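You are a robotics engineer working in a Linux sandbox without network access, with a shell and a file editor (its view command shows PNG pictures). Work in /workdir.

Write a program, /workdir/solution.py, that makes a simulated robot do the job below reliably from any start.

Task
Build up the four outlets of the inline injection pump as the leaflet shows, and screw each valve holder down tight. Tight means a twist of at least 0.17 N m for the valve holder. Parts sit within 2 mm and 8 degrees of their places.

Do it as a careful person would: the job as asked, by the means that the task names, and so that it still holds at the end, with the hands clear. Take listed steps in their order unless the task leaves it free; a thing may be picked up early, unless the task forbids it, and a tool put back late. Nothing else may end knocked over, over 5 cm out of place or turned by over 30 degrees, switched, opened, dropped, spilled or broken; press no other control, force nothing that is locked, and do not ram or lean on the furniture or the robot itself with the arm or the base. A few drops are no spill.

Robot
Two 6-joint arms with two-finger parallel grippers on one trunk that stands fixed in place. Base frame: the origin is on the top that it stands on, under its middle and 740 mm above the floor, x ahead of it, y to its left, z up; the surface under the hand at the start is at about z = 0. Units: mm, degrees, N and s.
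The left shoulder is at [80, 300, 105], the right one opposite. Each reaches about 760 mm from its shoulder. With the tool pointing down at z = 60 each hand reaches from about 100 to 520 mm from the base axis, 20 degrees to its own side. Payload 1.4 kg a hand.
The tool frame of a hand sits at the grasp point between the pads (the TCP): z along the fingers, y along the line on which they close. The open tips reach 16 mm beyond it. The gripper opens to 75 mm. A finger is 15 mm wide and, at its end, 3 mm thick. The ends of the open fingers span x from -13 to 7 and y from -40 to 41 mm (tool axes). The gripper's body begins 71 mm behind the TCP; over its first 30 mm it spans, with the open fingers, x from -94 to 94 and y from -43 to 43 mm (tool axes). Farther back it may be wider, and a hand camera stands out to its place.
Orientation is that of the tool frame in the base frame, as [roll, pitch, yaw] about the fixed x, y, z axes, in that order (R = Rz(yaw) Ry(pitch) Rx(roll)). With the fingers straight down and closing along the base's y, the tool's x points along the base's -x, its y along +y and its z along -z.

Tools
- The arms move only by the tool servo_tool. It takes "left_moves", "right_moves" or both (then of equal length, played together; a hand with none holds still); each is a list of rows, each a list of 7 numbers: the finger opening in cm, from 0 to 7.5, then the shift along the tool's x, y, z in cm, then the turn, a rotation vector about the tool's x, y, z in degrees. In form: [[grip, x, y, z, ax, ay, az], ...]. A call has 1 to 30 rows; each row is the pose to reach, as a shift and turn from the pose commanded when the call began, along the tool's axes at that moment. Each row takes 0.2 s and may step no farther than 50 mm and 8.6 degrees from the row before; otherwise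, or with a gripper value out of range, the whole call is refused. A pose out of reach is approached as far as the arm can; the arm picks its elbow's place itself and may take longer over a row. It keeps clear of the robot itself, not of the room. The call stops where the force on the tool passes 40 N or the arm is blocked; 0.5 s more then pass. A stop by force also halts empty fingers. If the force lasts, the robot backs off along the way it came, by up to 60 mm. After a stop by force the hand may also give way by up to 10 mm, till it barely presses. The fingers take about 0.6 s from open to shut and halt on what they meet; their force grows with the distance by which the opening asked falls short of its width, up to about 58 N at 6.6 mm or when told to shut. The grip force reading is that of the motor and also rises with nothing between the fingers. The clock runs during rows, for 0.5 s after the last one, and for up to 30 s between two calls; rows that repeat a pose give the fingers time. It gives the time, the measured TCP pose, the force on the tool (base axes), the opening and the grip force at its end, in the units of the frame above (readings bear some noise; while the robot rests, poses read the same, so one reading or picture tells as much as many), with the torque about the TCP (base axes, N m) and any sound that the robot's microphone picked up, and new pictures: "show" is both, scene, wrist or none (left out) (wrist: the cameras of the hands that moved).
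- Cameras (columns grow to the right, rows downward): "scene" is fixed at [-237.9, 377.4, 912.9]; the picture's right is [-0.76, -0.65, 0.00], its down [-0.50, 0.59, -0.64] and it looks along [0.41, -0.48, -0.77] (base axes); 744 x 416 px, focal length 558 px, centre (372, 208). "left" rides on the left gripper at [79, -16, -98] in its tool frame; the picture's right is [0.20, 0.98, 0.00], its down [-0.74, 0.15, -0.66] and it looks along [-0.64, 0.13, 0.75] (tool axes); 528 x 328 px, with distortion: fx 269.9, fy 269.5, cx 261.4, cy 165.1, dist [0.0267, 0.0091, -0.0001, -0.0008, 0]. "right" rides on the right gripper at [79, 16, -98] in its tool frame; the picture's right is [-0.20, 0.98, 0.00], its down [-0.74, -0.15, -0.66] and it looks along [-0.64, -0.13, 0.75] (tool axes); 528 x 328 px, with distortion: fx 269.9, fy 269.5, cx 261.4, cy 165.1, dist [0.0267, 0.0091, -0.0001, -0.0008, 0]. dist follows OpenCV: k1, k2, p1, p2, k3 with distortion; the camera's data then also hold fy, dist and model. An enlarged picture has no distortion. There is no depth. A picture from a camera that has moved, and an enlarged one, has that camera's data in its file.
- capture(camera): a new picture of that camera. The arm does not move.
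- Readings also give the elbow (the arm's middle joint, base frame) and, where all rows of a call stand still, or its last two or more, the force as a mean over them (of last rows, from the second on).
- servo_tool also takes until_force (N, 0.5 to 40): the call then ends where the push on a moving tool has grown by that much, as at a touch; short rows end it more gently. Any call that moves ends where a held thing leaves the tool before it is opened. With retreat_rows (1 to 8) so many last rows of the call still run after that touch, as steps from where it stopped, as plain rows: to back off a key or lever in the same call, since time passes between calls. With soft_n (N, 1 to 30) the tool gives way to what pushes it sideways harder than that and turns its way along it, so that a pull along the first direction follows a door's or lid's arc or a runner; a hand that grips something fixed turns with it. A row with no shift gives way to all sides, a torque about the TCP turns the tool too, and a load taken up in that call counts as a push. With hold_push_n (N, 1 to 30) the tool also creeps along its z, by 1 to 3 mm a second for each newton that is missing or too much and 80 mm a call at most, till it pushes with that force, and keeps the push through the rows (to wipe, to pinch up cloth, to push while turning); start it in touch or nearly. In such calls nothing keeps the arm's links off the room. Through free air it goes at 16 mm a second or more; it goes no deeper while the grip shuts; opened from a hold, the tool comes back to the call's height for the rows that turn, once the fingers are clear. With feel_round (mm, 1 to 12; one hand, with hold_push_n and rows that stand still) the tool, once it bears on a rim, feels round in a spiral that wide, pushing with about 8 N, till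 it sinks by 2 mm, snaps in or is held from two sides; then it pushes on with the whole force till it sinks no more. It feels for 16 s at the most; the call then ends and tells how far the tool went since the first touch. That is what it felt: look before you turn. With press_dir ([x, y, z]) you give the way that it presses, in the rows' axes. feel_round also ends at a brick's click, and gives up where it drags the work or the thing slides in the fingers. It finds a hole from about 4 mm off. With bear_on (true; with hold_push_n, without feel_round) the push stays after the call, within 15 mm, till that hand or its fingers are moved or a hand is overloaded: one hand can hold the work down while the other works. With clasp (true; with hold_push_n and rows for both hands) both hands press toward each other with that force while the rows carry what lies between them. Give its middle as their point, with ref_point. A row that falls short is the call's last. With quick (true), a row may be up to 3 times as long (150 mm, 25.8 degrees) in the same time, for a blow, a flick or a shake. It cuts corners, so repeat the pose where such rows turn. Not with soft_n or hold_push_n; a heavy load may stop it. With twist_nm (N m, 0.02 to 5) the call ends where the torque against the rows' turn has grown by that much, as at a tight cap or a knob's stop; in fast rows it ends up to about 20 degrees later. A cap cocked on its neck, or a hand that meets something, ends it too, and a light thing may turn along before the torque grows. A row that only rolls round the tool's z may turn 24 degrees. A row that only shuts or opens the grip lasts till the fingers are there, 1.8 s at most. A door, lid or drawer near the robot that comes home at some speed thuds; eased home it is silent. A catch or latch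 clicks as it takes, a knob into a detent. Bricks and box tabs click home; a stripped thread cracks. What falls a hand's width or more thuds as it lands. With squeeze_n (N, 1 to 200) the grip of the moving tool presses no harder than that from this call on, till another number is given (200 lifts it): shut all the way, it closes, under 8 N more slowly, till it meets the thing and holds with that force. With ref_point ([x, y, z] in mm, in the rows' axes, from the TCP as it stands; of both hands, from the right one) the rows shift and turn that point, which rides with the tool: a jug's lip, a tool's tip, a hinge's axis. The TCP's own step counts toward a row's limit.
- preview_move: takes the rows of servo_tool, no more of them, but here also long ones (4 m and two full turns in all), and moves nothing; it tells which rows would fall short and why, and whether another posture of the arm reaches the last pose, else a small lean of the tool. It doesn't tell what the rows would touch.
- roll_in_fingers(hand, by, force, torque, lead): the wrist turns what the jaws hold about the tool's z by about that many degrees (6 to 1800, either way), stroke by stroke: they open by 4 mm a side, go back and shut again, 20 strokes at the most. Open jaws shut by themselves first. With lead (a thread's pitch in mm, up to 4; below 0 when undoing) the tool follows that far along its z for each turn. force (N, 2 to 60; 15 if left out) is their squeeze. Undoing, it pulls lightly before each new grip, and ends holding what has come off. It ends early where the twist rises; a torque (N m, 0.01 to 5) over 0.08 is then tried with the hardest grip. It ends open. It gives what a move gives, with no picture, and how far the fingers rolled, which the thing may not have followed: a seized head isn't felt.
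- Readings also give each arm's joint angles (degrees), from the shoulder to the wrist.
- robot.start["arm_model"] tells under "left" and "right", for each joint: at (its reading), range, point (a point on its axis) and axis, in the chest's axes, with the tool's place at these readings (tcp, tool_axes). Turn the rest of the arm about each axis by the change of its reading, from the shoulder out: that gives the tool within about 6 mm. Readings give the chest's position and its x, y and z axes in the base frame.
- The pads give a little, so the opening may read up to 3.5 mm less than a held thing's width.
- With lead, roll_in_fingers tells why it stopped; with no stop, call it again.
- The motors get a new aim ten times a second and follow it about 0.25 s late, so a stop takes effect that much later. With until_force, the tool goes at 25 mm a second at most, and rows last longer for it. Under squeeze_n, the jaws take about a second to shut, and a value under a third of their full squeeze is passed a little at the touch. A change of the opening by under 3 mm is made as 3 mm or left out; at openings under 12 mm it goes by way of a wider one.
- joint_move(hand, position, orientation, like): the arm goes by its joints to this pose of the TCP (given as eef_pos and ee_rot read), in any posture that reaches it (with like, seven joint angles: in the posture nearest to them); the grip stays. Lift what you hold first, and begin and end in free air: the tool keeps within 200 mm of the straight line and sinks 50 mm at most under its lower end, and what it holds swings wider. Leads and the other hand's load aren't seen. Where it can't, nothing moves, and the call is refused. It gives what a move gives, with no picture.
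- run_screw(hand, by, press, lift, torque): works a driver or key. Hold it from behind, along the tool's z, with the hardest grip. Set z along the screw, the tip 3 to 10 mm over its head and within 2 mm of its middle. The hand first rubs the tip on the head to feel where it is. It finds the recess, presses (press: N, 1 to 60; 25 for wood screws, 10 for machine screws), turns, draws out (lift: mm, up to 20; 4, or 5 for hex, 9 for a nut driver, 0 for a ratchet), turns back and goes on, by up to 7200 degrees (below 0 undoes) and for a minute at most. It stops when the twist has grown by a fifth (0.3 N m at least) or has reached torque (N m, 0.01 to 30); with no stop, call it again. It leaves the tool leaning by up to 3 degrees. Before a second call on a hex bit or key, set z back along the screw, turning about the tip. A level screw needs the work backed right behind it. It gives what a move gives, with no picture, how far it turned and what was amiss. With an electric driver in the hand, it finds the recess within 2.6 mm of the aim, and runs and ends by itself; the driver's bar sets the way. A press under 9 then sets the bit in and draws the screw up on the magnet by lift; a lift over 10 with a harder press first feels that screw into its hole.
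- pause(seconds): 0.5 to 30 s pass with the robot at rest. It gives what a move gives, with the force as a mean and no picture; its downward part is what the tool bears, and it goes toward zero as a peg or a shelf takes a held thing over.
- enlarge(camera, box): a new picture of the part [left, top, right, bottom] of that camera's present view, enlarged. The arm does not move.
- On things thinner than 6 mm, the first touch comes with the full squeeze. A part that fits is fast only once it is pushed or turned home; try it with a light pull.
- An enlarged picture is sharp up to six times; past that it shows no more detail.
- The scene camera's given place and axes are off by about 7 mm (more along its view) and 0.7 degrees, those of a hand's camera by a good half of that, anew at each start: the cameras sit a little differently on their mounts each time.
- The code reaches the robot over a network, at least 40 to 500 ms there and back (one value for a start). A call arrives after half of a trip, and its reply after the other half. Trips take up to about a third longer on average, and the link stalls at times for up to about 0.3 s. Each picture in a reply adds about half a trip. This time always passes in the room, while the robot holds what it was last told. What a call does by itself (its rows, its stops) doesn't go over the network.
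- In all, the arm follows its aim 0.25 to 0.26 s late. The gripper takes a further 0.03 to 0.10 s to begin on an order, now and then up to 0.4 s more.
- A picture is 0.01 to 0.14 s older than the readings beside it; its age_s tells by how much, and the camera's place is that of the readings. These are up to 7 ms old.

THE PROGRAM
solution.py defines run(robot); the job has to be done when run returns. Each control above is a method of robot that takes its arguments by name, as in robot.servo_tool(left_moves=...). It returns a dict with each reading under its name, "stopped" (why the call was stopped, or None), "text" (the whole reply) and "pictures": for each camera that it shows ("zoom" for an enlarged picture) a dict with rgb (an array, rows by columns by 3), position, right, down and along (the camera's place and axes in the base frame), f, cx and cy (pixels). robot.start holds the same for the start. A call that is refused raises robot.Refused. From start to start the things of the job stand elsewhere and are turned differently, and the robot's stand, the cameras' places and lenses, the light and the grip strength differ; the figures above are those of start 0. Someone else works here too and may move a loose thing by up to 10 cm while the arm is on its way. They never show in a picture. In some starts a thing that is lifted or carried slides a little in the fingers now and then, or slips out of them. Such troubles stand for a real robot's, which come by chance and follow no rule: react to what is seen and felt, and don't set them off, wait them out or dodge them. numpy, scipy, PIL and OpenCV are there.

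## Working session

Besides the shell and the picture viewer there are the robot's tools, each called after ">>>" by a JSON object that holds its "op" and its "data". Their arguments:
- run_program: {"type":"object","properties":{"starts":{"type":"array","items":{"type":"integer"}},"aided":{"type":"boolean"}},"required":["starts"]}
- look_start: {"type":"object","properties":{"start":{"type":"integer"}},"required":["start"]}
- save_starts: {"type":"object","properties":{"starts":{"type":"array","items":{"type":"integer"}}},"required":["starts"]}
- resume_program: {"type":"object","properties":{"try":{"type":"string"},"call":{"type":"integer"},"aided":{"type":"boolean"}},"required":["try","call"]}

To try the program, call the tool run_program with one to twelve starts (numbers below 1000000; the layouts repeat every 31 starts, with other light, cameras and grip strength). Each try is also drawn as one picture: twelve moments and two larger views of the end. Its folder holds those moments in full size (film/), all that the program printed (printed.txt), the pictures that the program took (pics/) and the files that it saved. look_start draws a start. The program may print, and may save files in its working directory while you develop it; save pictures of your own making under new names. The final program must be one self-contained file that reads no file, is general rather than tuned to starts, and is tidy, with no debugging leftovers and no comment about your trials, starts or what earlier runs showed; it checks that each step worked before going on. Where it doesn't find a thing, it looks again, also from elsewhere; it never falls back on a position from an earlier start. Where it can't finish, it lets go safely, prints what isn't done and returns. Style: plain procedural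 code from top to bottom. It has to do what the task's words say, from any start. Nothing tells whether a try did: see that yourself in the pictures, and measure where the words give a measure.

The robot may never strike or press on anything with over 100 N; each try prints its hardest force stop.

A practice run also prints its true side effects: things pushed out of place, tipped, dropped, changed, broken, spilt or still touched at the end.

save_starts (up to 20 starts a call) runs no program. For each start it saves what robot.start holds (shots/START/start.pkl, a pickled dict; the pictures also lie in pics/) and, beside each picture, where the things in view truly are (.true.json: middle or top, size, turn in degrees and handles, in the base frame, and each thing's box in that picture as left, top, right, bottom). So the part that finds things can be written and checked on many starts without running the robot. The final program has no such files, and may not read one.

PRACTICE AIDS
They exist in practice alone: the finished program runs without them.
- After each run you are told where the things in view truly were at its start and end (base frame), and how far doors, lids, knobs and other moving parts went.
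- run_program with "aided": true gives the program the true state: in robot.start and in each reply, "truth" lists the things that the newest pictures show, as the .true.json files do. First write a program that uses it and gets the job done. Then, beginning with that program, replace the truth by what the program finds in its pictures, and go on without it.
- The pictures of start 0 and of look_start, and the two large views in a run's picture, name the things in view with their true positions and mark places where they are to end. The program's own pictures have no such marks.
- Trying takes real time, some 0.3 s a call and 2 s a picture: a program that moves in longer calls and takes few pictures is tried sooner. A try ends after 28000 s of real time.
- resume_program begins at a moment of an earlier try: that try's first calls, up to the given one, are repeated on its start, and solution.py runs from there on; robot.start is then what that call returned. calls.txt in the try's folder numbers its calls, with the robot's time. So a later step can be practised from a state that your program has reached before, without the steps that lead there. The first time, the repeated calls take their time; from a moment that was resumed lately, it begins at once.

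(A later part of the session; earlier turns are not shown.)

```bash
cd /workdir && cat src/j_search.py src/m_main.py; cat dev/rec.py mk.sh rs.sh dl.py
```

```text
# ---------------------------------------------------------------- searching for parts

ANY_LEAN = (20, 40, 60, 75, 100, 120, 140, 160)


def resting(k, lean, heading):
    """The pose of a part that leans so, with its middle over the origin and its lowest point at height 0."""
    T = flat(0, 0, 0, heading) @ pose(turn=(0, lean, 0)) @ pose((0, 0, -k.height / 2))
    return shifted(T, -apply(T, k.form.corners)[:, 2].min())


def floor_under(points):
    """The height of the top that lies under each point."""
    heights = np.zeros(len(points))
    for anchor in (S.pump, S.board):
        p = apply(inv(anchor.pose), points)
        for planes in anchor.form.solids:
            walls, top = planes[np.abs(planes[:, 2]) < 0.1], planes[planes[:, 2].argmax()]
            inside = (p @ walls[:, :3].T + walls[:, 3]).max(1) < 0
            heights = np.maximum(heights, inside * (anchor.pose[2, 3] - top[3]))
    return heights


@functools.cache
def view_from(n, angle):
    """What shows of the n-th kind of part to an eye in its x-z plane, at an angle to its axis."""
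    form = KINDS[n].form
    eye = form.middle + apply(pose(turn=(0, angle, 0)), (0, 0, 190))
    points, ways = outline(form.edges, 1.0, eye)
    shown = ~hidden(points, eye, [(np.eye(4), form)])
    return points[shown], ways[shown]


def matches(pic, part, point):
    """Poses near the point at which the part's outline matches the picture, with their scores: for each top there
    and each lean, the best few."""
    k, cell, found = part.kind, 0.8, []
    n, size = [other is k for other in KINDS].index(True), int(k.form.radius * 1.5 / cell)
    shifts, eye = grid((0, 0), (22, 22), cell, 0), pic.camera[:3, 3]
    floor = floor_under((point + shifts).reshape(-1, 3)).reshape(shifts.shape[:2])
    for z, lean in itertools.product(np.unique(floor), k.rests + ANY_LEAN[:4 if k.reversible else 8]):
        poses = [pose((*point[:2], z)) @ resting(k, lean, heading)
                 for heading in range(0, 360, 360 if lean % 180 == 0 else 10 if 30 < lean < 150 else 30)]
        middle, scores = middle_of(k, poses[0]), []
        field = edge_field([pic], grid(middle, np.full(2, (len(floor) // 2 + size) * cell), cell, middle[2]), cell)
        for T in poses:
            x, y, up = apply(inv(T), eye) - k.form.middle
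            points, ways = view_from(n, round(np.degrees(np.arctan2(np.hypot(x, y), up)) / 5) * 5)
            a, b = (apply(T @ flat(0, 0, 0, np.degrees(np.arctan2(y, x))), p) - eye for p in (points, points + 0.1 * ways))
            a, b = (eye + p * (middle[2] - eye[2]) / p[:, 2:] for p in (a, b))
            scores.append(match(field, (a - middle) / cell, b - a, size) / len(a))
        scores = np.array(scores) * cv2.dilate((floor == z).astype('u1'), np.ones((17, 17))) * (floor <= z)
        for _ in range(6 if lean in k.rests else 1):
            m, i, j = np.unravel_index(scores.argmax(), scores.shape)
            found.append((scores[m, i, j], pose(shifts[i, j]) @ poses[m]))
            scores[:, norm(shifts - shifts[i, j], axis=2) < 5] = 0
    return found


def likeness(im, k, sheen=0.45):
    """From 0 to 1 for each pixel: how much it has the colour of that kind of part, which may shine so much brighter."""
    off = im - S.beige - k.colour
    off[..., 0] /= np.where(off[..., 0] > 0, sheen, 0.45)
    return np.exp(-0.5 * ((off / (1, 0.17, 0.09)) ** 2).sum(-1)).astype('f4')


def core(k, T):
    """Points inside a part at pose T."""
    return apply(T, k.form.middle + np.vstack([(k.form.corners - k.form.middle) * (0.8, 0.8, s) for s in (0.85, 0.4)]))


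def plausible(pics, part, T):
    """From 0 to 1: whether there is room for the part at pose T, and a picture shows its colour, or glare, there."""
    points, best = core(part.kind, T), 0
    holes = [bore(i)[:2, 3] for i in range(4)] + [apply(S.board.pose, (KINDS[0].home[0], v, 0))[:2] for v in COLUMNS]
    in_hole = norm(holes - middle_of(part.kind, T)[:2], axis=1).min() < 2.5
    if not in_hole and np.mean(distances(points, things(part)[1:] + [(flat(0, 0), TABLE)]) < -1) > 0.15:
        return 0.0
    for pic in pics:
        seen = colours(pic, points[shows(pic, points, things(part)) > 0])
        glare = seen[:, 0] > S.beige[0] + 0.2
        best = max(best, np.maximum(likeness(seen, part.kind, 0.8), 0.3 * glare).sum() / (len(seen) + 5))
    return min(1.0, best / 0.35)


def lined_up(pics, part, T):
    """Copies of the pictures with their cameras turned, as far as they are in doubt, so that they show the part at
    pose T. Also the level shift of the part that would do the same on the whole."""
    middle, copies, shifts = middle_of(part.kind, T), [], []
    doubts = np.minimum([pic.doubt + distances(middle[None], things()[:2], 200)[0] / 100 for pic in pics], 2.6)
    for pic, doubt in zip(pics, doubts):
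        motion = align(pic, [(T, part.kind.form)], things(part), doubt)
        copies.append(SimpleNamespace(**{**vars(pic), 'camera': inv(motion) @ pic.camera}))
        shifts.append(apply(motion, middle) - middle)
    return copies, pose(np.average(shifts, 0, doubts ** -2) * (1, 1, 0))


def judge(pics, part, T):
    """How well the part at pose T matches the pictures, each of which may be a little off, in outline and colour."""
    singly = [refit([pic], part, T, (1, 1, 1, 0.3, 0.3, 2), (1.2, 0.8, 0.6, 0.4)) for pic in pics]
    edges = sum(found.score * found.count for found in singly) / (sum(found.count for found in singly) + 20)
    return edges * plausible(pics, part, T)


def propped(part, T):
    """Whether the part at pose T has something to rest on at both sides of its middle."""
    form = part.kind.form
    skin = apply(T, form.middle + np.vstack([(form.corners - form.middle) * (1, 1, s) for s in (1, 0.6, 0.2)]))
    touching = skin[distances(skin, things(part) + [(flat(0, 0), TABLE)]) < 1.3] - middle_of(part.kind, T)
    along = touching[:, :2] @ unit(T[:2, 2])
    return (along < 0).any() and (along > 0).any()


def fit_loose(pics, part, T):
    """Fit a part from pose T on. If it does not rest on a flat top there, its lean is free and it counts for less."""
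    k, leaning = part.kind, min(abs(lean_of(T) - rest) for rest in part.kind.rests) > 1
    sigma = (3, 3, 3, 10, 10, 10) if leaning else (3, 3, 0.3, 0.2, 0.2, 10)
    pics, shift = lined_up(pics, part, T)
    found = max((refit(pics, part, T @ flat(0, 0, 0, spin), sigma, (2.5, 2, 1.5, 1.5, 1, 1, 0.7))
                 for spin in ((0, 20, 40) if k.form is HOLDER else (0,))), key=lambda found: found.score)
    found.score = judge(pics, part, found.pose) - leaning * (0.06 if propped(part, shift @ found.pose) else 0.15)
    found.pose = shift @ found.pose
    return found


def identify(pics, part, point):
    """The best fit of the part to near pictures of the place about the point."""
    k = part.kind
    starts = [bore(i, z) for i in range(4) if kind_due(i) is k for z in k.gates + (k.seat,)]
    starts += [S.board.pose @ flat(k.home[0], v, k.home[1]) for v in COLUMNS if k.home]
    starts = [T for T in starts if norm(T[:2, 3] - point[:2]) < 22]
    for pic in pics:
        ranked = [T for _, T in sorted(matches(pic, part, point), key=lambda m: -m[0] * plausible([pic], part, m[1]))]
        starts += ranked[:4] + [T for T in ranked[4:] if min(abs(lean_of(T) - rest) for rest in k.rests) < 1][:2]
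    return max((fit_loose(pics, part, T) for T in starts), key=lambda found: found.score)


def kind_due(i):
    """The kind of part that goes into bore i next."""
    return (KINDS + [None])[sum(p.bore == i for p in S.parts)]


def examine(point):
    """Look closely, from two sides, whether a missing part is near the point. If so, note it and give it."""
    views = views_of(point + grid((0, 0), (12, 12), 12, 4).reshape(-1, 3), 2, (165, 200, 260), things() + furniture(), 2.6)
    if not views:
        return None
    pics = [view[1] for view in register(views, point)]
    part, found = max(((part, identify(pics, part, point)) for part in {p.kind.name: p for p in missing()}.values()),
                      key=lambda entry: entry[1].score)
    if found.score < 0.38:
        return None
    k = part.kind
    put(part, found.pose)
    for i in range(4):
        x, y, z = (inv(bore(i, k.seat)) @ found.pose)[:3, 3]
        if kind_due(i) is k and np.hypot(x, y) < 3 and -5 < z < (13 if k.form is WASHER else k.play):
            seat(part, i)
            part.place = flat(BORES[i], 0, k.seat + z * (k.form is HOLDER), yaw_of(inv(bore(i)) @ found.pose))
    return part


def missing():
    return [p for p in S.parts if not p.anchor and p is not S.held]


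def silhouettes(pic, parts):
    """A mask of the picture, a little wider than the parts (pose, shape) that stand out from their tops."""
    mask = np.zeros(pic.rgb.shape[:2], 'u1')
    for T, form in parts:
        corners = apply(T, form.middle + 1.15 * (form.corners - form.middle))
        if in_view(pic, corners[0], -60) and corners[:, 2].max() > floor_under(T[None, :3, 3])[0]:
            cv2.fillConvexPoly(mask, cv2.convexHull(project(pic, corners).astype('i4')), 1)
    return mask


def likelihood(pics, k, places):
    """For each place, how much the pictures show something new there that has the colour of that kind of part."""
    total, count = 0, 0.2
    for pic in pics:
        new = likeness(pic.im, k) * pic.changed * (1 - silhouettes(pic, things()[2:]))
        weight = shows(pic, places, things() + furniture())
        total += weight * sample(cv2.GaussianBlur(new, (0, 0), 5), project(pic, places).reshape(2, -1, 2)).ravel()
        count += weight
    return total / count


def search(pics, searched=()):
    """Examine the likeliest places for the missing parts, apart from those that pictures already searched show well."""
    cells = CELLS[(norm(CELLS - foot_of(S.arm), axis=2) < 560) & (CELLS[..., 0] > -40)]
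    cells = cells[distances(cells + (0, 0, 4), furniture()) > 10]
    cells[:, 2] = floor_under(cells)
    for k in KINDS:
        places, in_vain = np.vstack([cells + (0, 0, z) for z in (min(k.height, 8), min(k.height + 8, 26))]), 0
        open_to_doubt = np.ones(len(places))
        for pic in searched if any(p.kind is k and p.place is not None for p in missing()) else ():
            open_to_doubt *= (1 - shows(pic, places, things() + furniture())) ** 3
        while in_vain < 5 and any(p.kind is k for p in missing()):
            for point in S.in_vain:
                open_to_doubt[norm(places[:, :2] - point[:2], axis=1) < 20] = 0
            heat = likelihood(pics, k, places) * open_to_doubt
            if heat.max() < 0.05:
                break
            point = places[heat.argmax()]
            if not examine(point):
                S.in_vain.append(point)
                in_vain += 1


def look_again():
    """New pictures from the postures of the survey. Marked in them is what has changed, and where parts stood then."""
    pics = []
    for before in S.before:
        way = route(S.q, before.q, 75)
        if way and allowed(way):
            follow(way, 75, show='wrist')
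            pics += register([pictures()], before.camera[:3, 3])[0]
            pics[-1].changed = changes(pics[-1], before) | silhouettes(pics[-1], S.at_first)
    return pics


def take_stock(point):
    """After a trouble at the point: see whether the loose parts are in their places, and find those that are not."""
    pics = look_again()
    for part in [p for p in S.parts if p.anchor and p.bore is None]:
        T = pose_of(part)
        clear = [pic for pic in pics if shows(pic, apply(T, [(0, 0, part.kind.height)]), things(part))[0] > 0.3]
        if clear and max(judge([pic], part, T) for pic in lined_up(clear, part, T)[0]) < 0.35:
            part.anchor = None
            examine(middle_of(part.kind, T))
    search(pics)
    for centre in (point, *apply(S.pump.pose, [(0, 90, 0), (0, -90, 0)]), S.board.pose[:3, 3]):
        if missing():
            area = grid(centre, (140, 140), 20, 0).reshape(-1, 3)
            views = views_of(area + np.outer(floor_under(area) + 5, (0, 0, 1)), 3, (220, 300), things()[:2] + furniture())
            search([view[0] for view in register(views, centre)], pics)


# ---------------------------------------------------------------- the job

def take_one(k, i):
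    """Take the nearest part of a kind that can be gripped for bore i, or else one that can be gripped at all."""
    S.fix, free = np.eye(4), [p for p in S.parts if p.kind is k and p.anchor and p.bore is None]
    need(free, f'no {k.name} is to be found')
    free.sort(key=lambda p: (p.tries // 2, norm(pose_of(p)[:3, 3] - foot_of(S.arm))))
    for direct, part in itertools.product((True, False), free):
        grip = grip_for_bore(part, i) if direct else grip_to_set_aside(part)
        if grip:
            part.tries += 1
            return take(part, *grip)
    S.barred = []
    lose(part, 'lies where the fingers cannot get at it')


def advance():
    """Do the next piece of the job: all four of a kind before the next kind, the far bore first. False when done."""
    for p in S.parts:
        if p.bore is not None and not p.done:
            (screw if p.kind.form is HOLDER else confirm)(p)
            return True
    stage, _, i = min((sum(p.bore == i for p in S.parts), -norm(bore(i)[:2, 3] - S.board.pose[:2, 3]), i)
                      for i in range(4))
    if stage == len(KINDS):
        return False
    k = KINDS[stage]
    if not S.held:
        take_one(k, i)
    cost, yaw = into_bore(k, S.hold, i, obstacles())
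    if cost < np.inf and S.held.misses < 2:
        fit_part(i, yaw)
    else:
        tries = S.held.tries
        set_aside()
        need(tries < 4, f'a {k.name} is hard to get into bore {i + 1}')
    return True


def recover(point):
    """After a trouble at the point: draw the hand out and up, and see anew where things are."""
    if not S.held and S.opening < 75:
        let_go(S.width + 8)
    rise(max(15, floor_under(point[None])[0] + (55 if S.held else 30) - fingertips()[2]))
    if S.moved:
        anchor, S.moved = S.moved, None
        find_again(anchor)
    if S.last_seen is not None and missing():
        place, S.last_seen = S.last_seen, None
        examine(place)
    if not S.held and (missing() or S.knocked):
        S.knocked = False
        take_stock(point)


def build():
    """Work on till the job is done or too much has gone wrong."""
    trouble_at, troubles = None, 0
    for _ in range(160):
        try:
            if trouble_at is not None:
                recover(trouble_at)
                trouble_at = None
            if not advance():
                return
        except Exception as trouble:
            print(f'Trouble: {trouble}.')
            trouble_at, troubles = fingertips(), troubles + 1
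            need(troubles < 20, 'too much has gone wrong')


def withdraw():
    """Set down what is held, and take the hand clear of the work."""
    if S.held:
        set_aside()
    travel(pose(foot_of(S.arm) + (210, 0, 215)) @ FLIP, 75)


def run(robot):
    begin(robot)
    for steps in ((survey, build), (withdraw,)):
        try:
            for step in steps:
                step()
        except Exception as trouble:
            print(f'Stopped: {trouble}.')
    for i in range(4):
        lacking = [k.name for k in KINDS[sum(p.bore == i for p in S.parts):]]
        if lacking:
            print(f'Not done: outlet {i + 1} lacks its {", ".join(lacking)}.')
        elif not all(p.done for p in S.parts if p.bore == i):
            print(f'Not done: the valve holder of outlet {i + 1} is not tight.')

# ======== practice-only recording wrapper
import sys as _sy, pickle as _pk, time as _tm, traceback as _tb, os as _os, builtins as _bi, glob as _gl
np.set_printoptions(suppress=True,linewidth=200)
_LOG=[];_N=[0];_OUT=[None];_HOOK=globals().get('_HOOK',[]);_RESUME=globals().get('_RESUME')
_T0=[_tm.time()];_SAID=[];_LIMIT=globals().get('_LIMIT',3600);_TROUBLES=globals().get('_TROUBLES',5)
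def _log(*a):
    if _OUT[0] is None: _OUT[0]=open('detail.txt','w')
    _bi.print('%4d'%_N[0],*a,file=_OUT[0],flush=True)
def print(*a):
    _SAID.append(str(a[0]));_log('##',*a);_bi.print(_N[0],*a)
    if _sy.exc_info()[0] not in(None,RuntimeError,KeyboardInterrupt) and str(a[0])[:7] in('Trouble','Stopped'): print(_tb.format_exc()[-900:])
def _pack(r):
    d=dict(r);d['pictures']={c:{**{k:v for k,v in p.items() if k!='rgb'},'png':cv2.imencode('.png',np.asarray(p['rgb']),[16,1])[1]} for c,p in r.get('pictures',{}).items()};return d
class _Rec:
    def __init__(s,r): s.r=r;s.start=r.start;s.Refused=r.Refused;_LOG.extend([('skip',{},'')]*_N[0]);_LOG.append(('start',{},_pack(r.start)))
    def __getattr__(s,n):
        f=getattr(s.r,n)
        def g(**k):
            for h in _HOOK: k=h(n,k) or k
            if _tm.time()-_T0[0]>_LIMIT or sum(l.startswith('Trouble') for l in _SAID)>_TROUBLES: raise KeyboardInterrupt('dev limit')
            try: r=f(**k)
            except s.Refused as e: _log('REFUSED',n,e);raise
            _LOG.append((n,k,_pack(r)));_N[0]+=1
            if r.get('stopped'): _log('   [stopped: %s]'%r['stopped'])
            if n=='servo_tool' and any(w in r['text'] for w in('thud','crack','click')): _log('   [sound]',[l for l in r['text'].split(chr(10)) if any(w in l for w in('thud','crack','click'))])
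            return r
        return g
def _ps(T): return '(%.1f %.1f %.1f lean %.0f head %.0f)'%(*T[:3,3],lean_of(T),np.degrees(np.arctan2(T[1,2],T[0,2])) if lean_of(T)>2 else yaw_of(T))
_ST=[]
def _trace(name,before=None,after=None):
    f=globals()[name]
    def g(*a,**k):
        if before: before(*a,**k)
        _ST.append(name);t=_tm.process_time()
        try: r=f(*a,**k)
        finally: _ST.pop()
        if after: after(r,_tm.process_time()-t,*a,**k)
        return r
    globals()[name]=g
def _tilt(h): return round(np.degrees(np.arctan2(h[0,2],-h[2,2])))
def _traces():
    _trace('advance',lambda:_save('%d'%_N[0]))
    _trace('recover',lambda p:(setattr(S,'_at',p),_save('%d'%_N[0]),delattr(S,'_at'),_log('RECOVER',p.round())))
    _trace('survey',None,lambda r,t:_log('survey',S.cal.round(1),_ps(S.pump.pose),_ps(S.board.pose),'cpu %.0f'%t))
    for n in('grip_for_bore','grip_to_set_aside'): _trace(n,None,lambda r,t,p,i='-':_log('PLAN',p.kind.name,'bore',i,_ps(pose_of(p)),r and('tilt',_tilt(r[1]),'yaw',round(yaw_of(r[0])),r[2]),'cpu %.1f'%t))
    _trace('washer_height',None,lambda r,t,*a:_log('    washer height',r))
    _trace('measure');_trace('locate',None,lambda r,t,pics,a,w=0:(not r.good or w or norm(r.x[:3])>2) and 'register' not in _ST and ('measure' not in _ST or w<4 and r.count>150) and 'locate_nearer' not in _ST and _log('     locate',a.name,w,r.x.round(1),round(r.score,2),r.count))
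    _trace('refit',None,lambda r,t,pics,p,*a:_ST and _ST[-1] in('watch','sits') and _log('   ',_ST[-1],r.x.round(1),round(r.score,2),r.count,*(('err',untwist(inv(S._goal())@tool()).round(1)) if _ST[-1]=='watch' else())))
    _trace('watch');_trace('register');_trace('locate_nearer')
    _trace('take',lambda p,turn,hold,w:setattr(S,'_goal',lambda:pose_of(p)@turn@hold),lambda r,t,p,turn,hold,w:_log('  taken',untwist(hold@inv(S.hold)).round(1),S.width))
    _trace('fit',None,lambda r,t,*a:_ST and _ST[-1]=='check_hold' and a[4][0]<1 and setattr(S,'_h',(r.x.round(1),round(r.score,2))))
    _trace('check_hold',lambda p:setattr(S,'_old',S.hold),lambda r,t,p:S._old is not S.hold and _log('    HOLD CHANGED',untwist(S._old@inv(S.hold)).round(1),*S._h))
    _trace('foot_in_bore',None,lambda r,t,i:_log('    foot',r.round(1),'held',*S._h,S.reply[S.arm.hand+'_force'],S.width))
    _trace('sits',None,lambda r,t,p:_log('  SITS' if r else '  NOT SITTING',p.kind.name,p.bore,'clock',S.reply['clock']))
    _trace('tap',lambda *a:print('tap'))
    _trace('set_aside',lambda:print('set aside',S.held.kind.name,_tilt(S.hold)))
    _trace('turn_holder',None,lambda r,t,i,h,z,a,**k:_log('    turn',round(a),np.round(r,1),'Mz',twist_felt(),S.reply[S.arm.hand+'_force'],S.width))
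    _trace('watch_holder',None,lambda r,t,*a,**k:_log('   holder',np.round(r,1)))
    _trace('screw',None,lambda r,t,p:_log('  TIGHT',p.bore,S.reply['clock']))
    _trace('identify',None,lambda r,t,pics,p,c:_log('    identify',p.kind.name,_ps(r.pose),round(r.score,2),'cpu %.1f'%t))
    _trace('examine',lambda c:(setattr(S,'_pt',c),_save('e%d'%_N[0]),_log('  examine',c.round())),lambda r,t,c:(_log if 'survey' in _ST else print)('examined',c.round(),r and (r.kind.name,_ps(pose_of(r)),r.bore)))
    _trace('search',None,lambda r,t,pics,*a:_log('  searched',len(pics),'cpu %.1f'%t,'missing',[p.kind.name for p in missing()]))
    _trace('look_again',None,lambda r,t:_log('  looked again',len(r),'of',len(S.before)))
_run=run
def run(robot):
    t=_T0[0]=_tm.time();_traces()
    try:
        if _RESUME:
            _N[0]=_RESUME[1];_restore(_Rec(robot),*_RESUME)
            if '_resumed' in globals(): _resumed()
            else:
                if hasattr(S,'_at'):
                    try: recover(vars(S).pop('_at'))
                    except RuntimeError as e: print('Trouble',e)
                build();withdraw()
        else: _run(_Rec(robot))
    except KeyboardInterrupt: print('dev limit')
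    except BaseException: print(_tb.format_exc()[-900:])
    print('clock',S.reply['clock'],'pics',sum(len(r['pictures']) for _,_,r in _LOG if isinstance(r,dict)),'real s',round(_tm.time()-t),'cpu',round(_tm.process_time()))
    _pk.dump(_LOG,open('log.pkl','wb'))
_NAMES=('PUMP','BOARD','BARREL','VALVE','WASHER','SPRING','HOLDER')
class _P(_pk.Pickler):
    def persistent_id(s,o):
        if o is getattr(S,'robot',None): return 'robot'
        if isinstance(o,SimpleNamespace):
            for n in _NAMES:
                if o is globals()[n]: return n
            for i,k in enumerate(KINDS):
                if o is k: return 'K%d'%i
class _U(_pk.Unpickler):
    def persistent_load(s,n): return None if n=='robot' else KINDS[int(n[1])] if n[0]=='K' else globals()[n]
def _save(name):
    slim=[SimpleNamespace(**{k:v for k,v in vars(p).items() if k not in('im','gx','gy','field')}) for p in getattr(S,'before',[])]
    _P(open('ck_%s.pkl'%name,'wb')).dump({**vars(S),'before':slim,'reply':None,'_goal':None,'_n':_N[0]});_log('ck')
def _restore(robot,run,name):
    d=_U(open(_gl.glob('/workdir/runs/%s*/ck_%s.pkl'%(run,name))[0],'rb')).load();vars(S).update({'in_vain':[],'at_first':[],'back':0,'last_seen':None,'knocked':False,**d});S.robot=robot;note(robot.start);S.aim=d.get('aim',S.q)
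    for p in S.parts: p.tries=getattr(p,'tries',0);p.done=getattr(p,'done',p.bore is not None)
    for p in S.before+[S.lens]: p.im=features(p.rgb,0.8);p.gx,p.gy=gradients(p.im);p.field=cv2.GaussianBlur(directions(p.im),(0,0),1.6);p.doubt=2.6
#!/bin/bash
# mk.sh [extra files]  -> solution.py with the practice wrapper
cd /workdir; cat src/[a-y]_*.py "$@" dev/rec.py > solution.py; python3 -m py_compile solution.py && wc -l solution.py
#!/bin/bash
# rs.sh run call [extra python]  -> solution.py that resumes from that checkpoint
cd /workdir; printf "\n\n_RESUME=('$1',$2)\n$3\n" > /tmp/res.py; ./mk.sh /tmp/res.py
import pickle,glob,time,sys
exec(''.join(open(f).read() for f in sorted(glob.glob('/workdir/src/[a-y]_*.py'))))
from mont import mont
np.set_printoptions(linewidth=200,suppress=True)
def load(run):
    L=pickle.load(open(glob.glob('/workdir/runs/%s*/log.pkl'%run)[0],'rb'))
    for n,k,r in L:
        if isinstance(r,dict):
            for p in r['pictures'].values(): p['rgb']=cv2.imdecode(p['png'],1)
    return L
def draw(pic,things,others=[],s=2,im=None,col=(255,0,255)):
    if im is None: im=cv2.resize(pic.rgb,None,fx=s,fy=s,interpolation=cv2.INTER_CUBIC)
    p,w=seen_edges(pic,things,others)
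    for u in (project(pic,p)+.5)*s-.5: cv2.circle(im,(int(u[0]*16),int(u[1]*16)),12,col,-1,cv2.LINE_AA,4)
    return im
def sheet(L,calls,out='/tmp/m1.png',cols=3,scale=1):
    ims=[]
    for c in calls:
        for p in L[c][2]['pictures'].values():
            im=p['rgb'].copy();cv2.putText(im,str(c),(4,14),0,.5,(255,0,255),2);ims.append(im)
    mont(ims,out,cols,scale)
def track(L,show=None):
    begin(SimpleNamespace(start=L[0][2]));C=reading();out=[]
    for i,(n,k,r) in enumerate(L):
        if n!='servo_tool' or isinstance(r,str) or 'right_moves' not in k: continue
        q0=S.q;note(r);rows=np.array(k['right_moves']);path=[C@twist(x[1:]*(10,10,10,1,1,1)) for x in rows];C=path[-1]
        if r['stopped']: C=reading()
        qs=[];q=q0
        for P in path:
            z=solve(chain,P,q,S.arm.limits+[[-20],[20]]);q=q if z is None else z;qs.append(q)
        out.append((i,q0,np.array(qs),S.q))
        if show and i in show: print(i,len(rows),r['clock'],reading()[:3,3],'e',(reading()[:3,3]-C[:3,3]).round(1),'dq',(S.q-qs[-1]).round(2),'last',(qs[-1]-qs[max(-len(qs),-6)]).round(2),r['right_force'],r['right_width'],r['right_grip_force'],(r['stopped'] or '')[:40])
    return out
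class _U(pickle.Unpickler):
    def persistent_load(s,n): return None if n=='robot' else KINDS[int(n[1])] if n[0]=='K' else globals()[n]
def ck(run,name):
    vars(S).update(_U(open(glob.glob('/workdir/runs/%s*/ck_%s.pkl'%(run,name))[0],'rb')).load())
def pics_at(L,c):
    "hand pictures of call c (a move with show) and of the enlargements that follow"
    k=c
    while 'right_eef_pos' not in L[k][2]: k-=1
    note(L[k][2]);out=[]
    for j in range(c,len(L)):
        if j>c and L[j][0] not in('enlarge','capture'): break
        for n,p in L[j][2]['pictures'].items():
            if n=='right' or n=='zoom' and L[j][1]['camera']=='right': out.append(hand_picture(p,S.q,S.width))
    return out
_ck=ck
def ck(run,name):
    _ck(run,name);S.back=getattr(S,'back',0);S.aim=S.q
    for p in getattr(S,'before',[]): p.im=features(p.rgb,0.8);p.gx,p.gy=gradients(p.im);p.field=cv2.GaussianBlur(directions(p.im),(0,0),1.6)
    for p in S.parts: p.kind=[k for k in KINDS if k.name==p.kind.name][0]
```

```bash
cd /workdir && ls runs | tail -20 && cat summ.py && python3 summ.py 030 | head -120
```

```text
019_start0
019_start3
020_start0
020_start6
021_start0
022_start0
022_start6
023_start6
024_start6
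025_start0
025_start1
026_start0
026_start1
026_start2
027_start11
027_start3
028_start11
029_start11
030_start11
030_start3
import sys,re,glob
for run in sys.argv[1:]:
  for f in sorted(glob.glob('/workdir/runs/%s*/detail.txt'%run)):
    print(f);cur=None;n=0
    def flush():
        if cur: print('  ',cur['call'],cur['what'],'| watch',cur['w'],'| feet',cur['f'],'| turns',cur['t'],'|',' '.join(cur['x']))
    for l in open(f):
        c=l.split()[0]
        if 'PLAN' in l and 'None' not in l:
            flush();m=re.search(r"PLAN \w+ (\w+) bore (\S+).*'tilt', (-?\d+).*cpu (\S+)",l);cur=dict(call=c,what='%s b%s t%s cpu%s'%m.groups(),w=0,f=0,t=0,x=[])
        elif not cur: continue
        elif ' watch [' in l: cur['w']+=1
        elif ' foot [' in l: cur['f']+=1
        elif ' turn ' in l: cur['t']+=1
        elif ' sits [' in l: v=re.search(r'\[(.*)\] (\S+)',l);cur['x'].append('z%s/%s'%(v[1].split()[2],v[2]))
        elif 'washer height' in l: cur['x'].append('wh'+l.split()[-1])
        elif 'NOT SIT' in l: cur['x'].append('NOT')
        elif 'TIGHT' in l: cur['x'].append('TIGHT')
        elif 'HOLD CH' in l: cur['x'].append('hold')
        elif '##' in l or 'sound' in l or 'REFUSED' in l: cur['x'].append('<'+l.strip().split('##')[-1][:70]+'>')
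    flush()
/workdir/runs/030_start11/detail.txt
   70 barrel b3 t16 cpu5.8 | watch 4 | feet 6 | turns 0 | z0.8/0.88
   118 barrel b2 t20 cpu7.4 | watch 3 | feet 4 | turns 0 | z-0.4/0.86
   156 barrel b1 t25 cpu9.8 | watch 4 | feet 4 | turns 0 | z-0.1/0.79
   197 barrel b0 t30 cpu10.3 | watch 3 | feet 5 | turns 0 | z2.3/0.59
   233 valve b3 t0 cpu0.5 | watch 3 | feet 3 | turns 0 | z-0.8/0.87
   266 valve b2 t0 cpu0.5 | watch 3 | feet 2 | turns 0 | z-1./0.87
   292 valve b1 t0 cpu0.6 | watch 3 | feet 2 | turns 0 | z-1.2/0.8
   319 valve b0 t0 cpu1.0 | watch 4 | feet 4 | turns 0 | z-0.7/0.72
   357 washer b3 t0 cpu0.3 | watch 3 | feet 4 | turns 0 | wh0.0
   388 washer b2 t0 cpu0.3 | watch 3 | feet 4 | turns 0 | wh0.0
   417 washer b1 t0 cpu0.4 | watch 3 | feet 0 | turns 0 | < Trouble: the fingers did not close on a copper washer.>
   432 washer b1 t0 cpu0.4 | watch 4 | feet 4 | turns 0 | wh1.5
   466 washer b0 t0 cpu0.3 | watch 4 | feet 4 | turns 0 | wh0.0
   500 spring b3 t4 cpu0.7 | watch 3 | feet 4 | turns 0 | z0.3/0.74
   533 spring b2 t4 cpu0.7 | watch 3 | feet 2 | turns 0 | z0.2/0.76
   559 spring b1 t4 cpu0.8 | watch 4 | feet 3 | turns 0 | z0.2/0.73
   592 spring b0 t4 cpu0.7 | watch 3 | feet 2 | turns 0 | z1.1/0.77
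   617 holder b3 t20 cpu1.8 | watch 3 | feet 5 | turns 26 | TIGHT
   839 holder b- t-36 cpu1.1 | watch 4 | feet 0 | turns 0 | < set aside valve holder -36> < examined [ 305. -350.   24.] ('valve holder', '(302.4 -348.1 0.4 lean>
   868 holder b2 t16 cpu1.7 | watch 3 | feet 7 | turns 25 | TIGHT
   1090 holder b- t-12 cpu1.1 | watch 1 | feet 0 | turns 0 | < Trouble: the arm has been stopped on its way.>
   1098 holder b- t-4 cpu1.2 | watch 3 | feet 0 | turns 0 | < set aside valve holder -4> < examined [105. -25.  24.] ('valve holder', '(104.8 -25.0 0.5 lean 0 h>
   1123 holder b1 t12 cpu1.4 | watch 3 | feet 5 | turns 1 | hold < Trouble: a valve holder is not in its bore.> < examined [ 221. -160.  148.] ('valve holder', '(214.1 -160.2 125.7 le>
   1167 holder b1 t12 cpu1.1 | watch 3 | feet 0 | turns 0 | hold < Trouble: a place is out of reach.> < set aside valve holder 3> < examined [105. -25.  24.] ('valve holder', '(105.4 -25.2 0.2 lean 0 h> < Trouble: a valve holder is hard to get into bore 2.>
   1196 holder b1 t12 cpu1.5 | watch 3 | feet 6 | turns 15 | hold TIGHT
   1333 holder b- t-85 cpu2.7 | watch 3 | feet 0 | turns 0 | < set aside valve holder -85> < examined [105. -25.  13.] ('valve holder', '(106.6 -4.7 12.3 lean 90 >
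   1356 holder b- t-48 cpu1.0 | watch 3 | feet 0 | turns 0 | < set aside valve holder -48> < examined [ 305. -350.   24.] ('valve holder', '(301.5 -348.3 -0.0 lea>
   1381 holder b0 t12 cpu1.4 | watch 4 | feet 7 | turns 16 | TIGHT < clock 2684.0 pics 643 real s 3043 cpu 248>
/workdir/runs/030_start3/detail.txt
   70 barrel b3 t16 cpu3.6 | watch 3 | feet 6 | turns 0 | z0.2/0.88
   113 barrel b2 t16 cpu3.2 | watch 3 | feet 4 | turns 0 | z0.4/0.88
   147 barrel b1 t12 cpu2.5 | watch 3 | feet 4 | turns 0 | z-0.1/0.87
   178 barrel b0 t12 cpu2.0 | watch 3 | feet 6 | turns 0 | z0.7/0.8
   218 valve b3 t12 cpu2.4 | watch 4 | feet 4 | turns 0 | z-0.8/0.92
   257 valve b2 t8 cpu1.4 | watch 3 | feet 5 | turns 0 | z-0.8/0.9
   295 valve b1 t4 cpu1.1 | watch 4 | feet 3 | turns 0 | z-1./0.89
   327 valve b0 t4 cpu0.7 | watch 3 | feet 8 | turns 0 | hold z-1./0.89
   374 washer b3 t12 cpu2.0 | watch 4 | feet 4 | turns 0 | wh7.5 NOT < tap> wh1.5
   424 washer b2 t8 cpu1.0 | watch 4 | feet 6 | turns 0 | wh0.0
   470 washer b1 t8 cpu0.9 | watch 4 | feet 4 | turns 0 | wh0.0
   504 washer b0 t4 cpu0.7 | watch 3 | feet 6 | turns 0 | wh0.0
   544 spring b3 t12 cpu2.3 | watch 3 | feet 2 | turns 0 | z-0.2/0.76
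   570 spring b2 t12 cpu1.7 | watch 4 | feet 2 | turns 0 | z0.4/0.71
   602 spring b1 t-16 cpu1.6 | watch 3 | feet 3 | turns 0 | z1.5/0.7
   633 spring b0 t-25 cpu2.6 | watch 4 | feet 10 | turns 0 | z1.2/0.65
   692 holder b3 t20 cpu3.7 | watch 3 | feet 27 | turns 25 | TIGHT
   994 holder b2 t20 cpu2.2 | watch 4 | feet 12 | turns 1 | hold < Trouble: a valve holder is not in its bore.> < examined [ 287. -570.  148.] ('valve holder', '(286.4 -562.9 125.1 le>
   1080 holder b2 t20 cpu1.4 | watch 4 | feet 0 | turns 0 | hold < Trouble: a place is out of reach.> < set aside valve holder 6> hold < examined [  60. -540.   24.] ('valve holder', '(62.0 -535.6 0.8 lean >
   1111 holder b2 t25 cpu2.3 | watch 4 | feet 53 | turns 26 | < Trouble: a valve holder does not go into bore 3.> TIGHT
   1516 holder b1 t16 cpu1.6 | watch 4 | feet 5 | turns 25 | TIGHT
   1745 holder b0 t16 cpu1.6 | watch 4 | feet 16 | turns 12 | hold < dev limit> < clock 3223.7 pics 824 real s 4201 cpu 198>
```

View /workdir/start0/pics/000_scene.png

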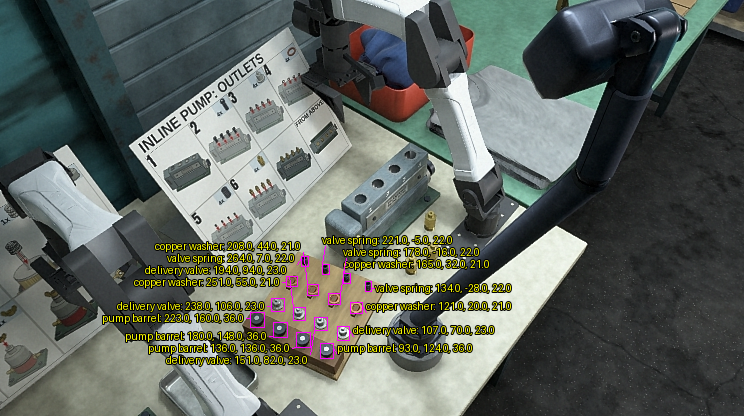

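```bash
cd /workdir && awk '$1>=692 && $1<=830' runs/030_start3/detail.txt | cut -c1-190
```

```text
 692     sits [-0.2 -0.2  1.2 -0.5  1.4  0. ] 0.65 196
 692   SITS valve spring 0 clock 1294.5
 692 ck
 692 PLAN valve holder bore 3 (144.4 -451.6 -0.4 lean 0 head -1) ('tilt', 20, 'yaw', 0, 22) cpu 3.7
 695     watch [ 2.3 -0.6 -0.6 -0.3 -0.2 -0.8] 0.78 394 err [-17.3   0.1 -45.1   0.4  -0.1   0.1]
 700     watch [-0.2 -0.6  1.  -0.2  0.1  0.1] 0.79 394 err [-0.1  0.2 -0.1  0.1 -0.1 -0.1]
 702     watch [ 0.2 -0.4 -0.   0.1  0.1  0.3] 0.75 314 err [ 0.   0.6  0.9 -0.1 -0.2  0.1]
 703   taken [-0.3 -0.4  0.8 -0.1  0.4  0.3] 21.6
 710     foot [-0.7  0.  23.9] held [ 0.3 -0.  -0.2  0.1  0.5 -0.1] 0.75 [0.2, -0.3, -0.3] 21.6
 712     foot [ 1.6  1.1 20.9] held [ 0.2 -0.  -0.1  0.   0.3 -0. ] 0.74 [0.7, -0.9, 1.7] 21.6
 717     foot [ 0.5 -0.8 24.6] held [ 0.1 -0.  -0.1  0.   0.2 -0.2] 0.75 [-0.2, 1.6, -2.2] 21.6
 720     foot [ 0.1 -0.6 24.3] held [ 0.2 -0.  -0.1  0.1  0.3 -0. ] 0.75 [-0.2, 0.9, -1.3] 21.6
 722     foot [ 0.4 -0.4 18. ] held [ 0.3 -0.1 -0.2  0.   0.5 -0.1] 0.72 [0.3, -1.6, 0.9] 21.6
 725     foot [-0.4  1.2  7.3] held [ 0.3 -0.  -0.2  0.2  0.8  0. ] 0.71 [-1.2, 0.9, -1.4] 21.6
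 730     foot [ 1.1 -1.1  5.4] held [ 0.1 -0.  -0.1  0.2  1.  -0. ] 0.71 [-0.4, 0.8, -1.0] 21.6
 732     foot [ 0.5 -0.9  3.2] held [ 0.  -0.  -0.1  0.2  0.7 -0.2] 0.72 [0.9, -1.6, 3.6] 21.6
 736     foot [0.2 0.3 5. ] held [ 0.1 -0.  -0.1  0.2  1.  -0.2] 0.71 [-0.9, -0.2, -0.6] 21.6
 738     foot [-0.4 -0.   3.1] held [ 0.1 -0.  -0.1  0.2  1.  -0.1] 0.72 [0.8, -1.2, 4.2] 21.6
 744     foot [0.1 1.  5.8] held [ 0.2 -0.  -0.2  0.2  1.  -0.1] 0.71 [1.3, -1.8, -0.5] 21.6
 746     foot [-0.2  0.9  3.2] held [ 0.3 -0.1 -0.2  0.2  1.1 -0.1] 0.73 [-0.5, -1.9, 3.2] 21.6
 750     foot [-0.2 -1.4  6.4] held [ 0.1 -0.  -0.1  0.2  0.9 -0. ] 0.7 [0.7, 0.4, -0.8] 21.6
 752     foot [-0.1 -1.   3.1] held [ 0.1 -0.  -0.1  0.2  0.7 -0.1] 0.71 [0.6, -1.0, 3.8] 21.6
 759     foot [0.8 0.  6. ] held [ 0.2 -0.  -0.2  0.2  1.  -0.1] 0.71 [-0.9, 0.8, -1.0] 21.6
 762     foot [-0.3  0.3  6.3] held [ 0.2 -0.  -0.2  0.2  0.9  0. ] 0.71 [0.1, -0.2, 0.4] 21.6
 764     foot [0.9 1.2 3. ] held [ 0.1 -0.  -0.1  0.2  1.  -0.2] 0.7 [0.4, -0.8, 2.2] 21.6
 769     foot [ 1. -1.  6.] held [ 0.2 -0.  -0.2  0.3  1.1 -0.1] 0.72 [-0.7, 1.5, -1.4] 21.6
 771     foot [-0.  -0.7  3.4] held [ 0.1 -0.  -0.1  0.2  0.8 -0.1] 0.71 [0.5, -0.7, 4.0] 21.6
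 777     foot [-0.1  0.2  6. ] held [ 0.2 -0.  -0.1  0.2  1.  -0.1] 0.71 [-0.1, 0.5, -1.2] 21.6
 780     foot [-0.5 -0.1  6.1] held [ 0.2 -0.  -0.2  0.2  1.  -0.1] 0.71 [-0.4, 0.0, -0.6] 21.6
 782     foot [-0.6  0.1  3. ] held [ 0.  -0.  -0.1  0.1  0.7 -0.3] 0.71 [0.5, -0.8, 4.2] 21.6
 787     foot [-0.5  0.5  5.9] held [ 0.3 -0.  -0.2  0.2  1.2 -0. ] 0.72 [-0.3, 0.3, -0.5] 21.6
 791     foot [-0.1  0.3  5.4] held [ 0.  -0.  -0.1  0.2  0.9 -0.2] 0.7 [0.2, -0.7, -1.1] 21.6
 793     foot [0.2 1.1 3.1] held [-0.1 -0.  -0.   0.1  0.8 -0.3] 0.71 [1.1, -1.2, 1.0] 21.6
 799     foot [1.1 2.4 7. ] held [ 0.4 -0.1 -0.3  0.2  1.  -0.3] 0.72 [-0.7, 0.7, -1.6] 21.6
 801     foot [-0.1  1.4  0.5] held [-0.   0.  -0.1  0.1  0.6 -0.1] 0.73 [1.1, -0.9, 0.0] 21.6
 803     turn 100 [ -1.8 -23. ] Mz 0.0 [-1.7, 1.2, -2.6] 21.6
 804 ck
 809    holder [ -1.4 -23.9]
 812     turn 60 [ -1.7 -23.3] Mz 0.02 [0.0, 0.4, -0.8] 21.6
 818    holder [ -1.7 -23.3]
 821     turn 60 [ -1.9 -23. ] Mz 0.02 [-0.9, 2.5, -0.3] 21.6
 826    holder [ -1.9 -23.8]
 829     turn 60 [ -2.2 -23.2] Mz 0.04 [-2.2, 1.4, 0.0] 21.6
```

```bash
cd /workdir && awk '$1>=617 && $1<=700' runs/030_start11/detail.txt | cut -c1-190; awk '$1>=810 && $1<=930' runs/030_start11/detail.txt | cut -c1-190
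```

```text
 617     sits [-0.3 -0.3  1.1 -0.  -0.1 -0. ] 0.77 196
 617   SITS valve spring 0 clock 1107.9
 617 ck
 617 PLAN valve holder bore 3 (141.3 -326.6 -0.4 lean 1 head 35) None cpu 1.7
 617 PLAN valve holder bore 3 (136.0 -220.5 -0.7 lean 0 head -2) None cpu 1.9
 617 PLAN valve holder bore 3 (117.3 -153.3 12.2 lean 90 head -82) None cpu 0.9
 617 PLAN valve holder bore 3 (99.6 -93.3 0.4 lean 0 head 32) ('tilt', 20, 'yaw', 0, 22) cpu 1.8
 620     watch [ 1.1  0.8 -1.1 -0.  -0.4 -1.6] 0.8 390 err [-15.6   0.8 -44.2   0.   -0.    0.2]
 624     watch [ 0.   0.3  0.6 -0.1  0.  -1. ] 0.76 396 err [ 0.3 -0.1 -0.   0.1 -0.2 -0.1]
 626     watch [ 1.   0.2 -0.2 -0.1  0.3  1. ] 0.72 310 err [ 0.2 -1.2  0.9 -0.2 -0.2 -0.9]
 627   taken [ 0.6 -0.2  0.6  0.2  0.5  0.1] 21.6
 634     foot [-0.7 -0.5 24.1] held [ 0.7 -0.1 -0.6  0.2  1.5  0.5] 0.76 [0.6, 0.3, -1.8] 21.6
 637     foot [ 0.1  0.  25. ] held [ 0.7 -0.1 -0.6  0.2  1.5  0.5] 0.75 [-0.5, -0.2, -1.1] 21.6
 639     foot [-0.7 -0.4 19. ] held [ 0.8 -0.1 -0.6  0.3  1.7  0.5] 0.76 [0.2, 0.4, 0.0] 21.6
 643     foot [0.  0.5 5.7] held [ 0.8 -0.1 -0.6  0.2  1.7  0.5] 0.75 [0.3, -0.2, -0.5] 21.6
 645     foot [ 0.  -0.2  1.5] held [ 0.8 -0.1 -0.6  0.2  1.4  0.3] 0.75 [-0.8, 0.0, 1.3] 21.6
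 647     turn 110 [-1.9 32.1] Mz 0.04 [1.3, -1.8, 0.8] 21.6
 648 ck
 654    holder [-1.5 31.4]
 657     turn 40 [-1.6 52.4] Mz 0.03 [-0.3, 0.3, 0.3] 21.6
 662    holder [-1.8 52.2]
 665     turn 61 [-2. 52.] Mz 0.04 [-0.2, 1.3, 0.7] 21.6
 670    holder [-2.  51.5]
 673     turn 60 [-2.2 52.4] Mz 0.02 [0.1, 1.1, -1.9] 21.6
 678    holder [-2.2 52.7]
 681     turn 61 [-2.4 52.3] Mz 0.03 [1.8, -0.3, 3.9] 21.6
 686    holder [-2.4 52.1]
 689     turn 60 [-2.7 52.6] Mz 0.02 [0.9, 0.9, 5.1] 21.6
 694    holder [-2.7 52.1]
 697     turn 61 [-2.9 52.4] Mz 0.05 [-0.2, -1.1, 1.4] 21.6
 811     turn 60 [-6.3 52.1] Mz 0.04 [-0.2, 0.2, 2.2] 21.6
 816    holder [-6.4 51.8]
 819     turn 60 [-6.6 52.5] Mz 0.04 [1.8, -0.9, 4.6] 21.6
 824    holder [-6.6 52. ]
 827     turn 60 [-6.9 52.4] Mz 0.04 [2.6, -1.0, 1.5] 21.6
 832    holder [-6.9 52.1]
 835    [stopped: stopped in row 6 (right hand): the torque grew by the amount asked; the commanded pose is now the measured one]
 835     turn 61 [-7. 84.] Mz -0.06 [0.0, 2.1, 0.5] 21.6
 836     turn 5 [-7.  82.5] Mz 0.26 [0.8, 2.3, 0.3] 21.6
 837     turn 5 [-7.  79.2] Mz 0.45 [-0.5, -1.0, 1.0] 21.8
 839   TIGHT 3 1447.8
 839 ck
 839 PLAN valve holder bore 2 (141.3 -326.7 -0.4 lean 1 head 35) None cpu 1.8
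 839 PLAN valve holder bore 2 (135.8 -220.6 -0.7 lean 0 head -2) None cpu 2.3
 839 PLAN valve holder bore 2 (117.0 -153.5 12.2 lean 90 head -82) None cpu 1.0
 839 PLAN valve holder bore - (141.3 -326.7 -0.4 lean 1 head 35) ('tilt', -36, 'yaw', -120, 22) cpu 1.1
 842     watch [-0.3 -0.3  0.9  0.2  0.2 -0.5] 0.7 256 err [ 28.7  -1.  -38.3  -0.6  -0.2   0.8]
 847     watch [-0.4 -0.7 -1.1 -0.   0.6 -2.8] 0.71 246 err [-0.2 -0.9 -0.2 -0.2 -0.   0.4]
 850     watch [ 0.2 -0.1 -0.3 -0.3  0.4  2. ] 0.76 286 err [ 0.5  0.2  0.2 -0.1  0.1 -0.1]
 852     watch [-0.3  0.2  1.4  0.2 -0.2 -1.4] 0.69 208 err [ 0.6 -0.5 -0.1 -1.7  0.4  1.4]
 853   taken [ 0.4 -0.5  0.9 -0.3 -0.2  0.8] 21.6
 853 ## set aside valve holder -36
 860 ck
 860   examine [ 305. -350.   24.]
 868     identify valve holder (302.4 -348.1 0.4 lean 0 head 14) 0.74 cpu 2.0
 868 ## examined [ 305. -350.   24.] ('valve holder', '(302.4 -348.1 0.4 lean 0 head 14)', None)
 868 ck
 868 PLAN valve holder bore 2 (135.8 -220.6 -0.7 lean 0 head -2) None cpu 2.2
 868 PLAN valve holder bore 2 (117.0 -153.5 12.2 lean 90 head -82) None cpu 1.0
 868 PLAN valve holder bore 2 (302.4 -348.1 0.4 lean 0 head 14) ('tilt', 16, 'yaw', 0, 22) cpu 1.7
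 871     watch [ 2.   0.4 -1.6 -0.2 -0.3 -0.8] 0.78 390 err [-12.8  -0.2 -45.3   0.1   0.   -0. ]
 877     watch [ 0.5  0.3  0.7 -0.1  0.1  0.8] 0.77 394 err [-0.2 -0.5  0.  -0.1  0.1  0.2]
 879     watch [ 0.5 -0.2 -0.2  0.1  0.3 -0.7] 0.74 310 err [ 0.5 -0.4  0.6  0.   0.1  0.9]
 880   taken [ 0.6 -0.4  0.6 -0.1  0.2  0.2] 21.6
 887     foot [-0.8 -0.3 24.8] held [ 0.5 -0.1 -0.5  0.   0.8  0.1] 0.74 [-0.7, -1.0, -1.8] 21.6
 890     foot [-0.2 -0.4 24.7] held [ 0.4 -0.  -0.4 -0.   0.7 -0.1] 0.73 [-0.2, 0.4, -0.4] 21.6
 892     foot [-1.8  1.2 20.6] held [ 0.3 -0.  -0.3 -0.   0.5 -0.2] 0.73 [0.3, 1.6, 4.9] 21.6
 897     foot [ 0.4  0.2 24.1] held [ 0.7 -0.1 -0.6  0.1  1.  -0.1] 0.74 [0.4, -0.6, -1.2] 21.6
 899     foot [ 0.7 -1.2 18.3] held [ 0.6 -0.1 -0.6 -0.   1.2 -0.2] 0.73 [1.3, 0.4, 1.0] 21.6
 902     foot [ 0.3 -0.5  5.7] held [ 0.3 -0.1 -0.3  0.1  1.  -0.3] 0.7 [-0.8, -0.5, -1.0] 21.6
 904     foot [-0.1  0.3  2.3] held [ 0.1 -0.  -0.2  0.1  0.9 -0.3] 0.72 [0.2, -0.3, -0.8] 21.6
 906     turn 110 [-1.9 47. ] Mz 0.03 [-0.3, -2.9, -0.1] 21.8
 907 ck
 913    holder [-1.4 45.9]
 916     turn 109 [-1.9 57.6] Mz 0.0 [0.5, -0.9, 1.2] 21.6
 921    holder [-2.  56.7]
 924     turn 60 [-2.3 57.6] Mz 0.04 [0.2, 3.4, -0.3] 21.6
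 929    holder [-2.2 57.4]
```

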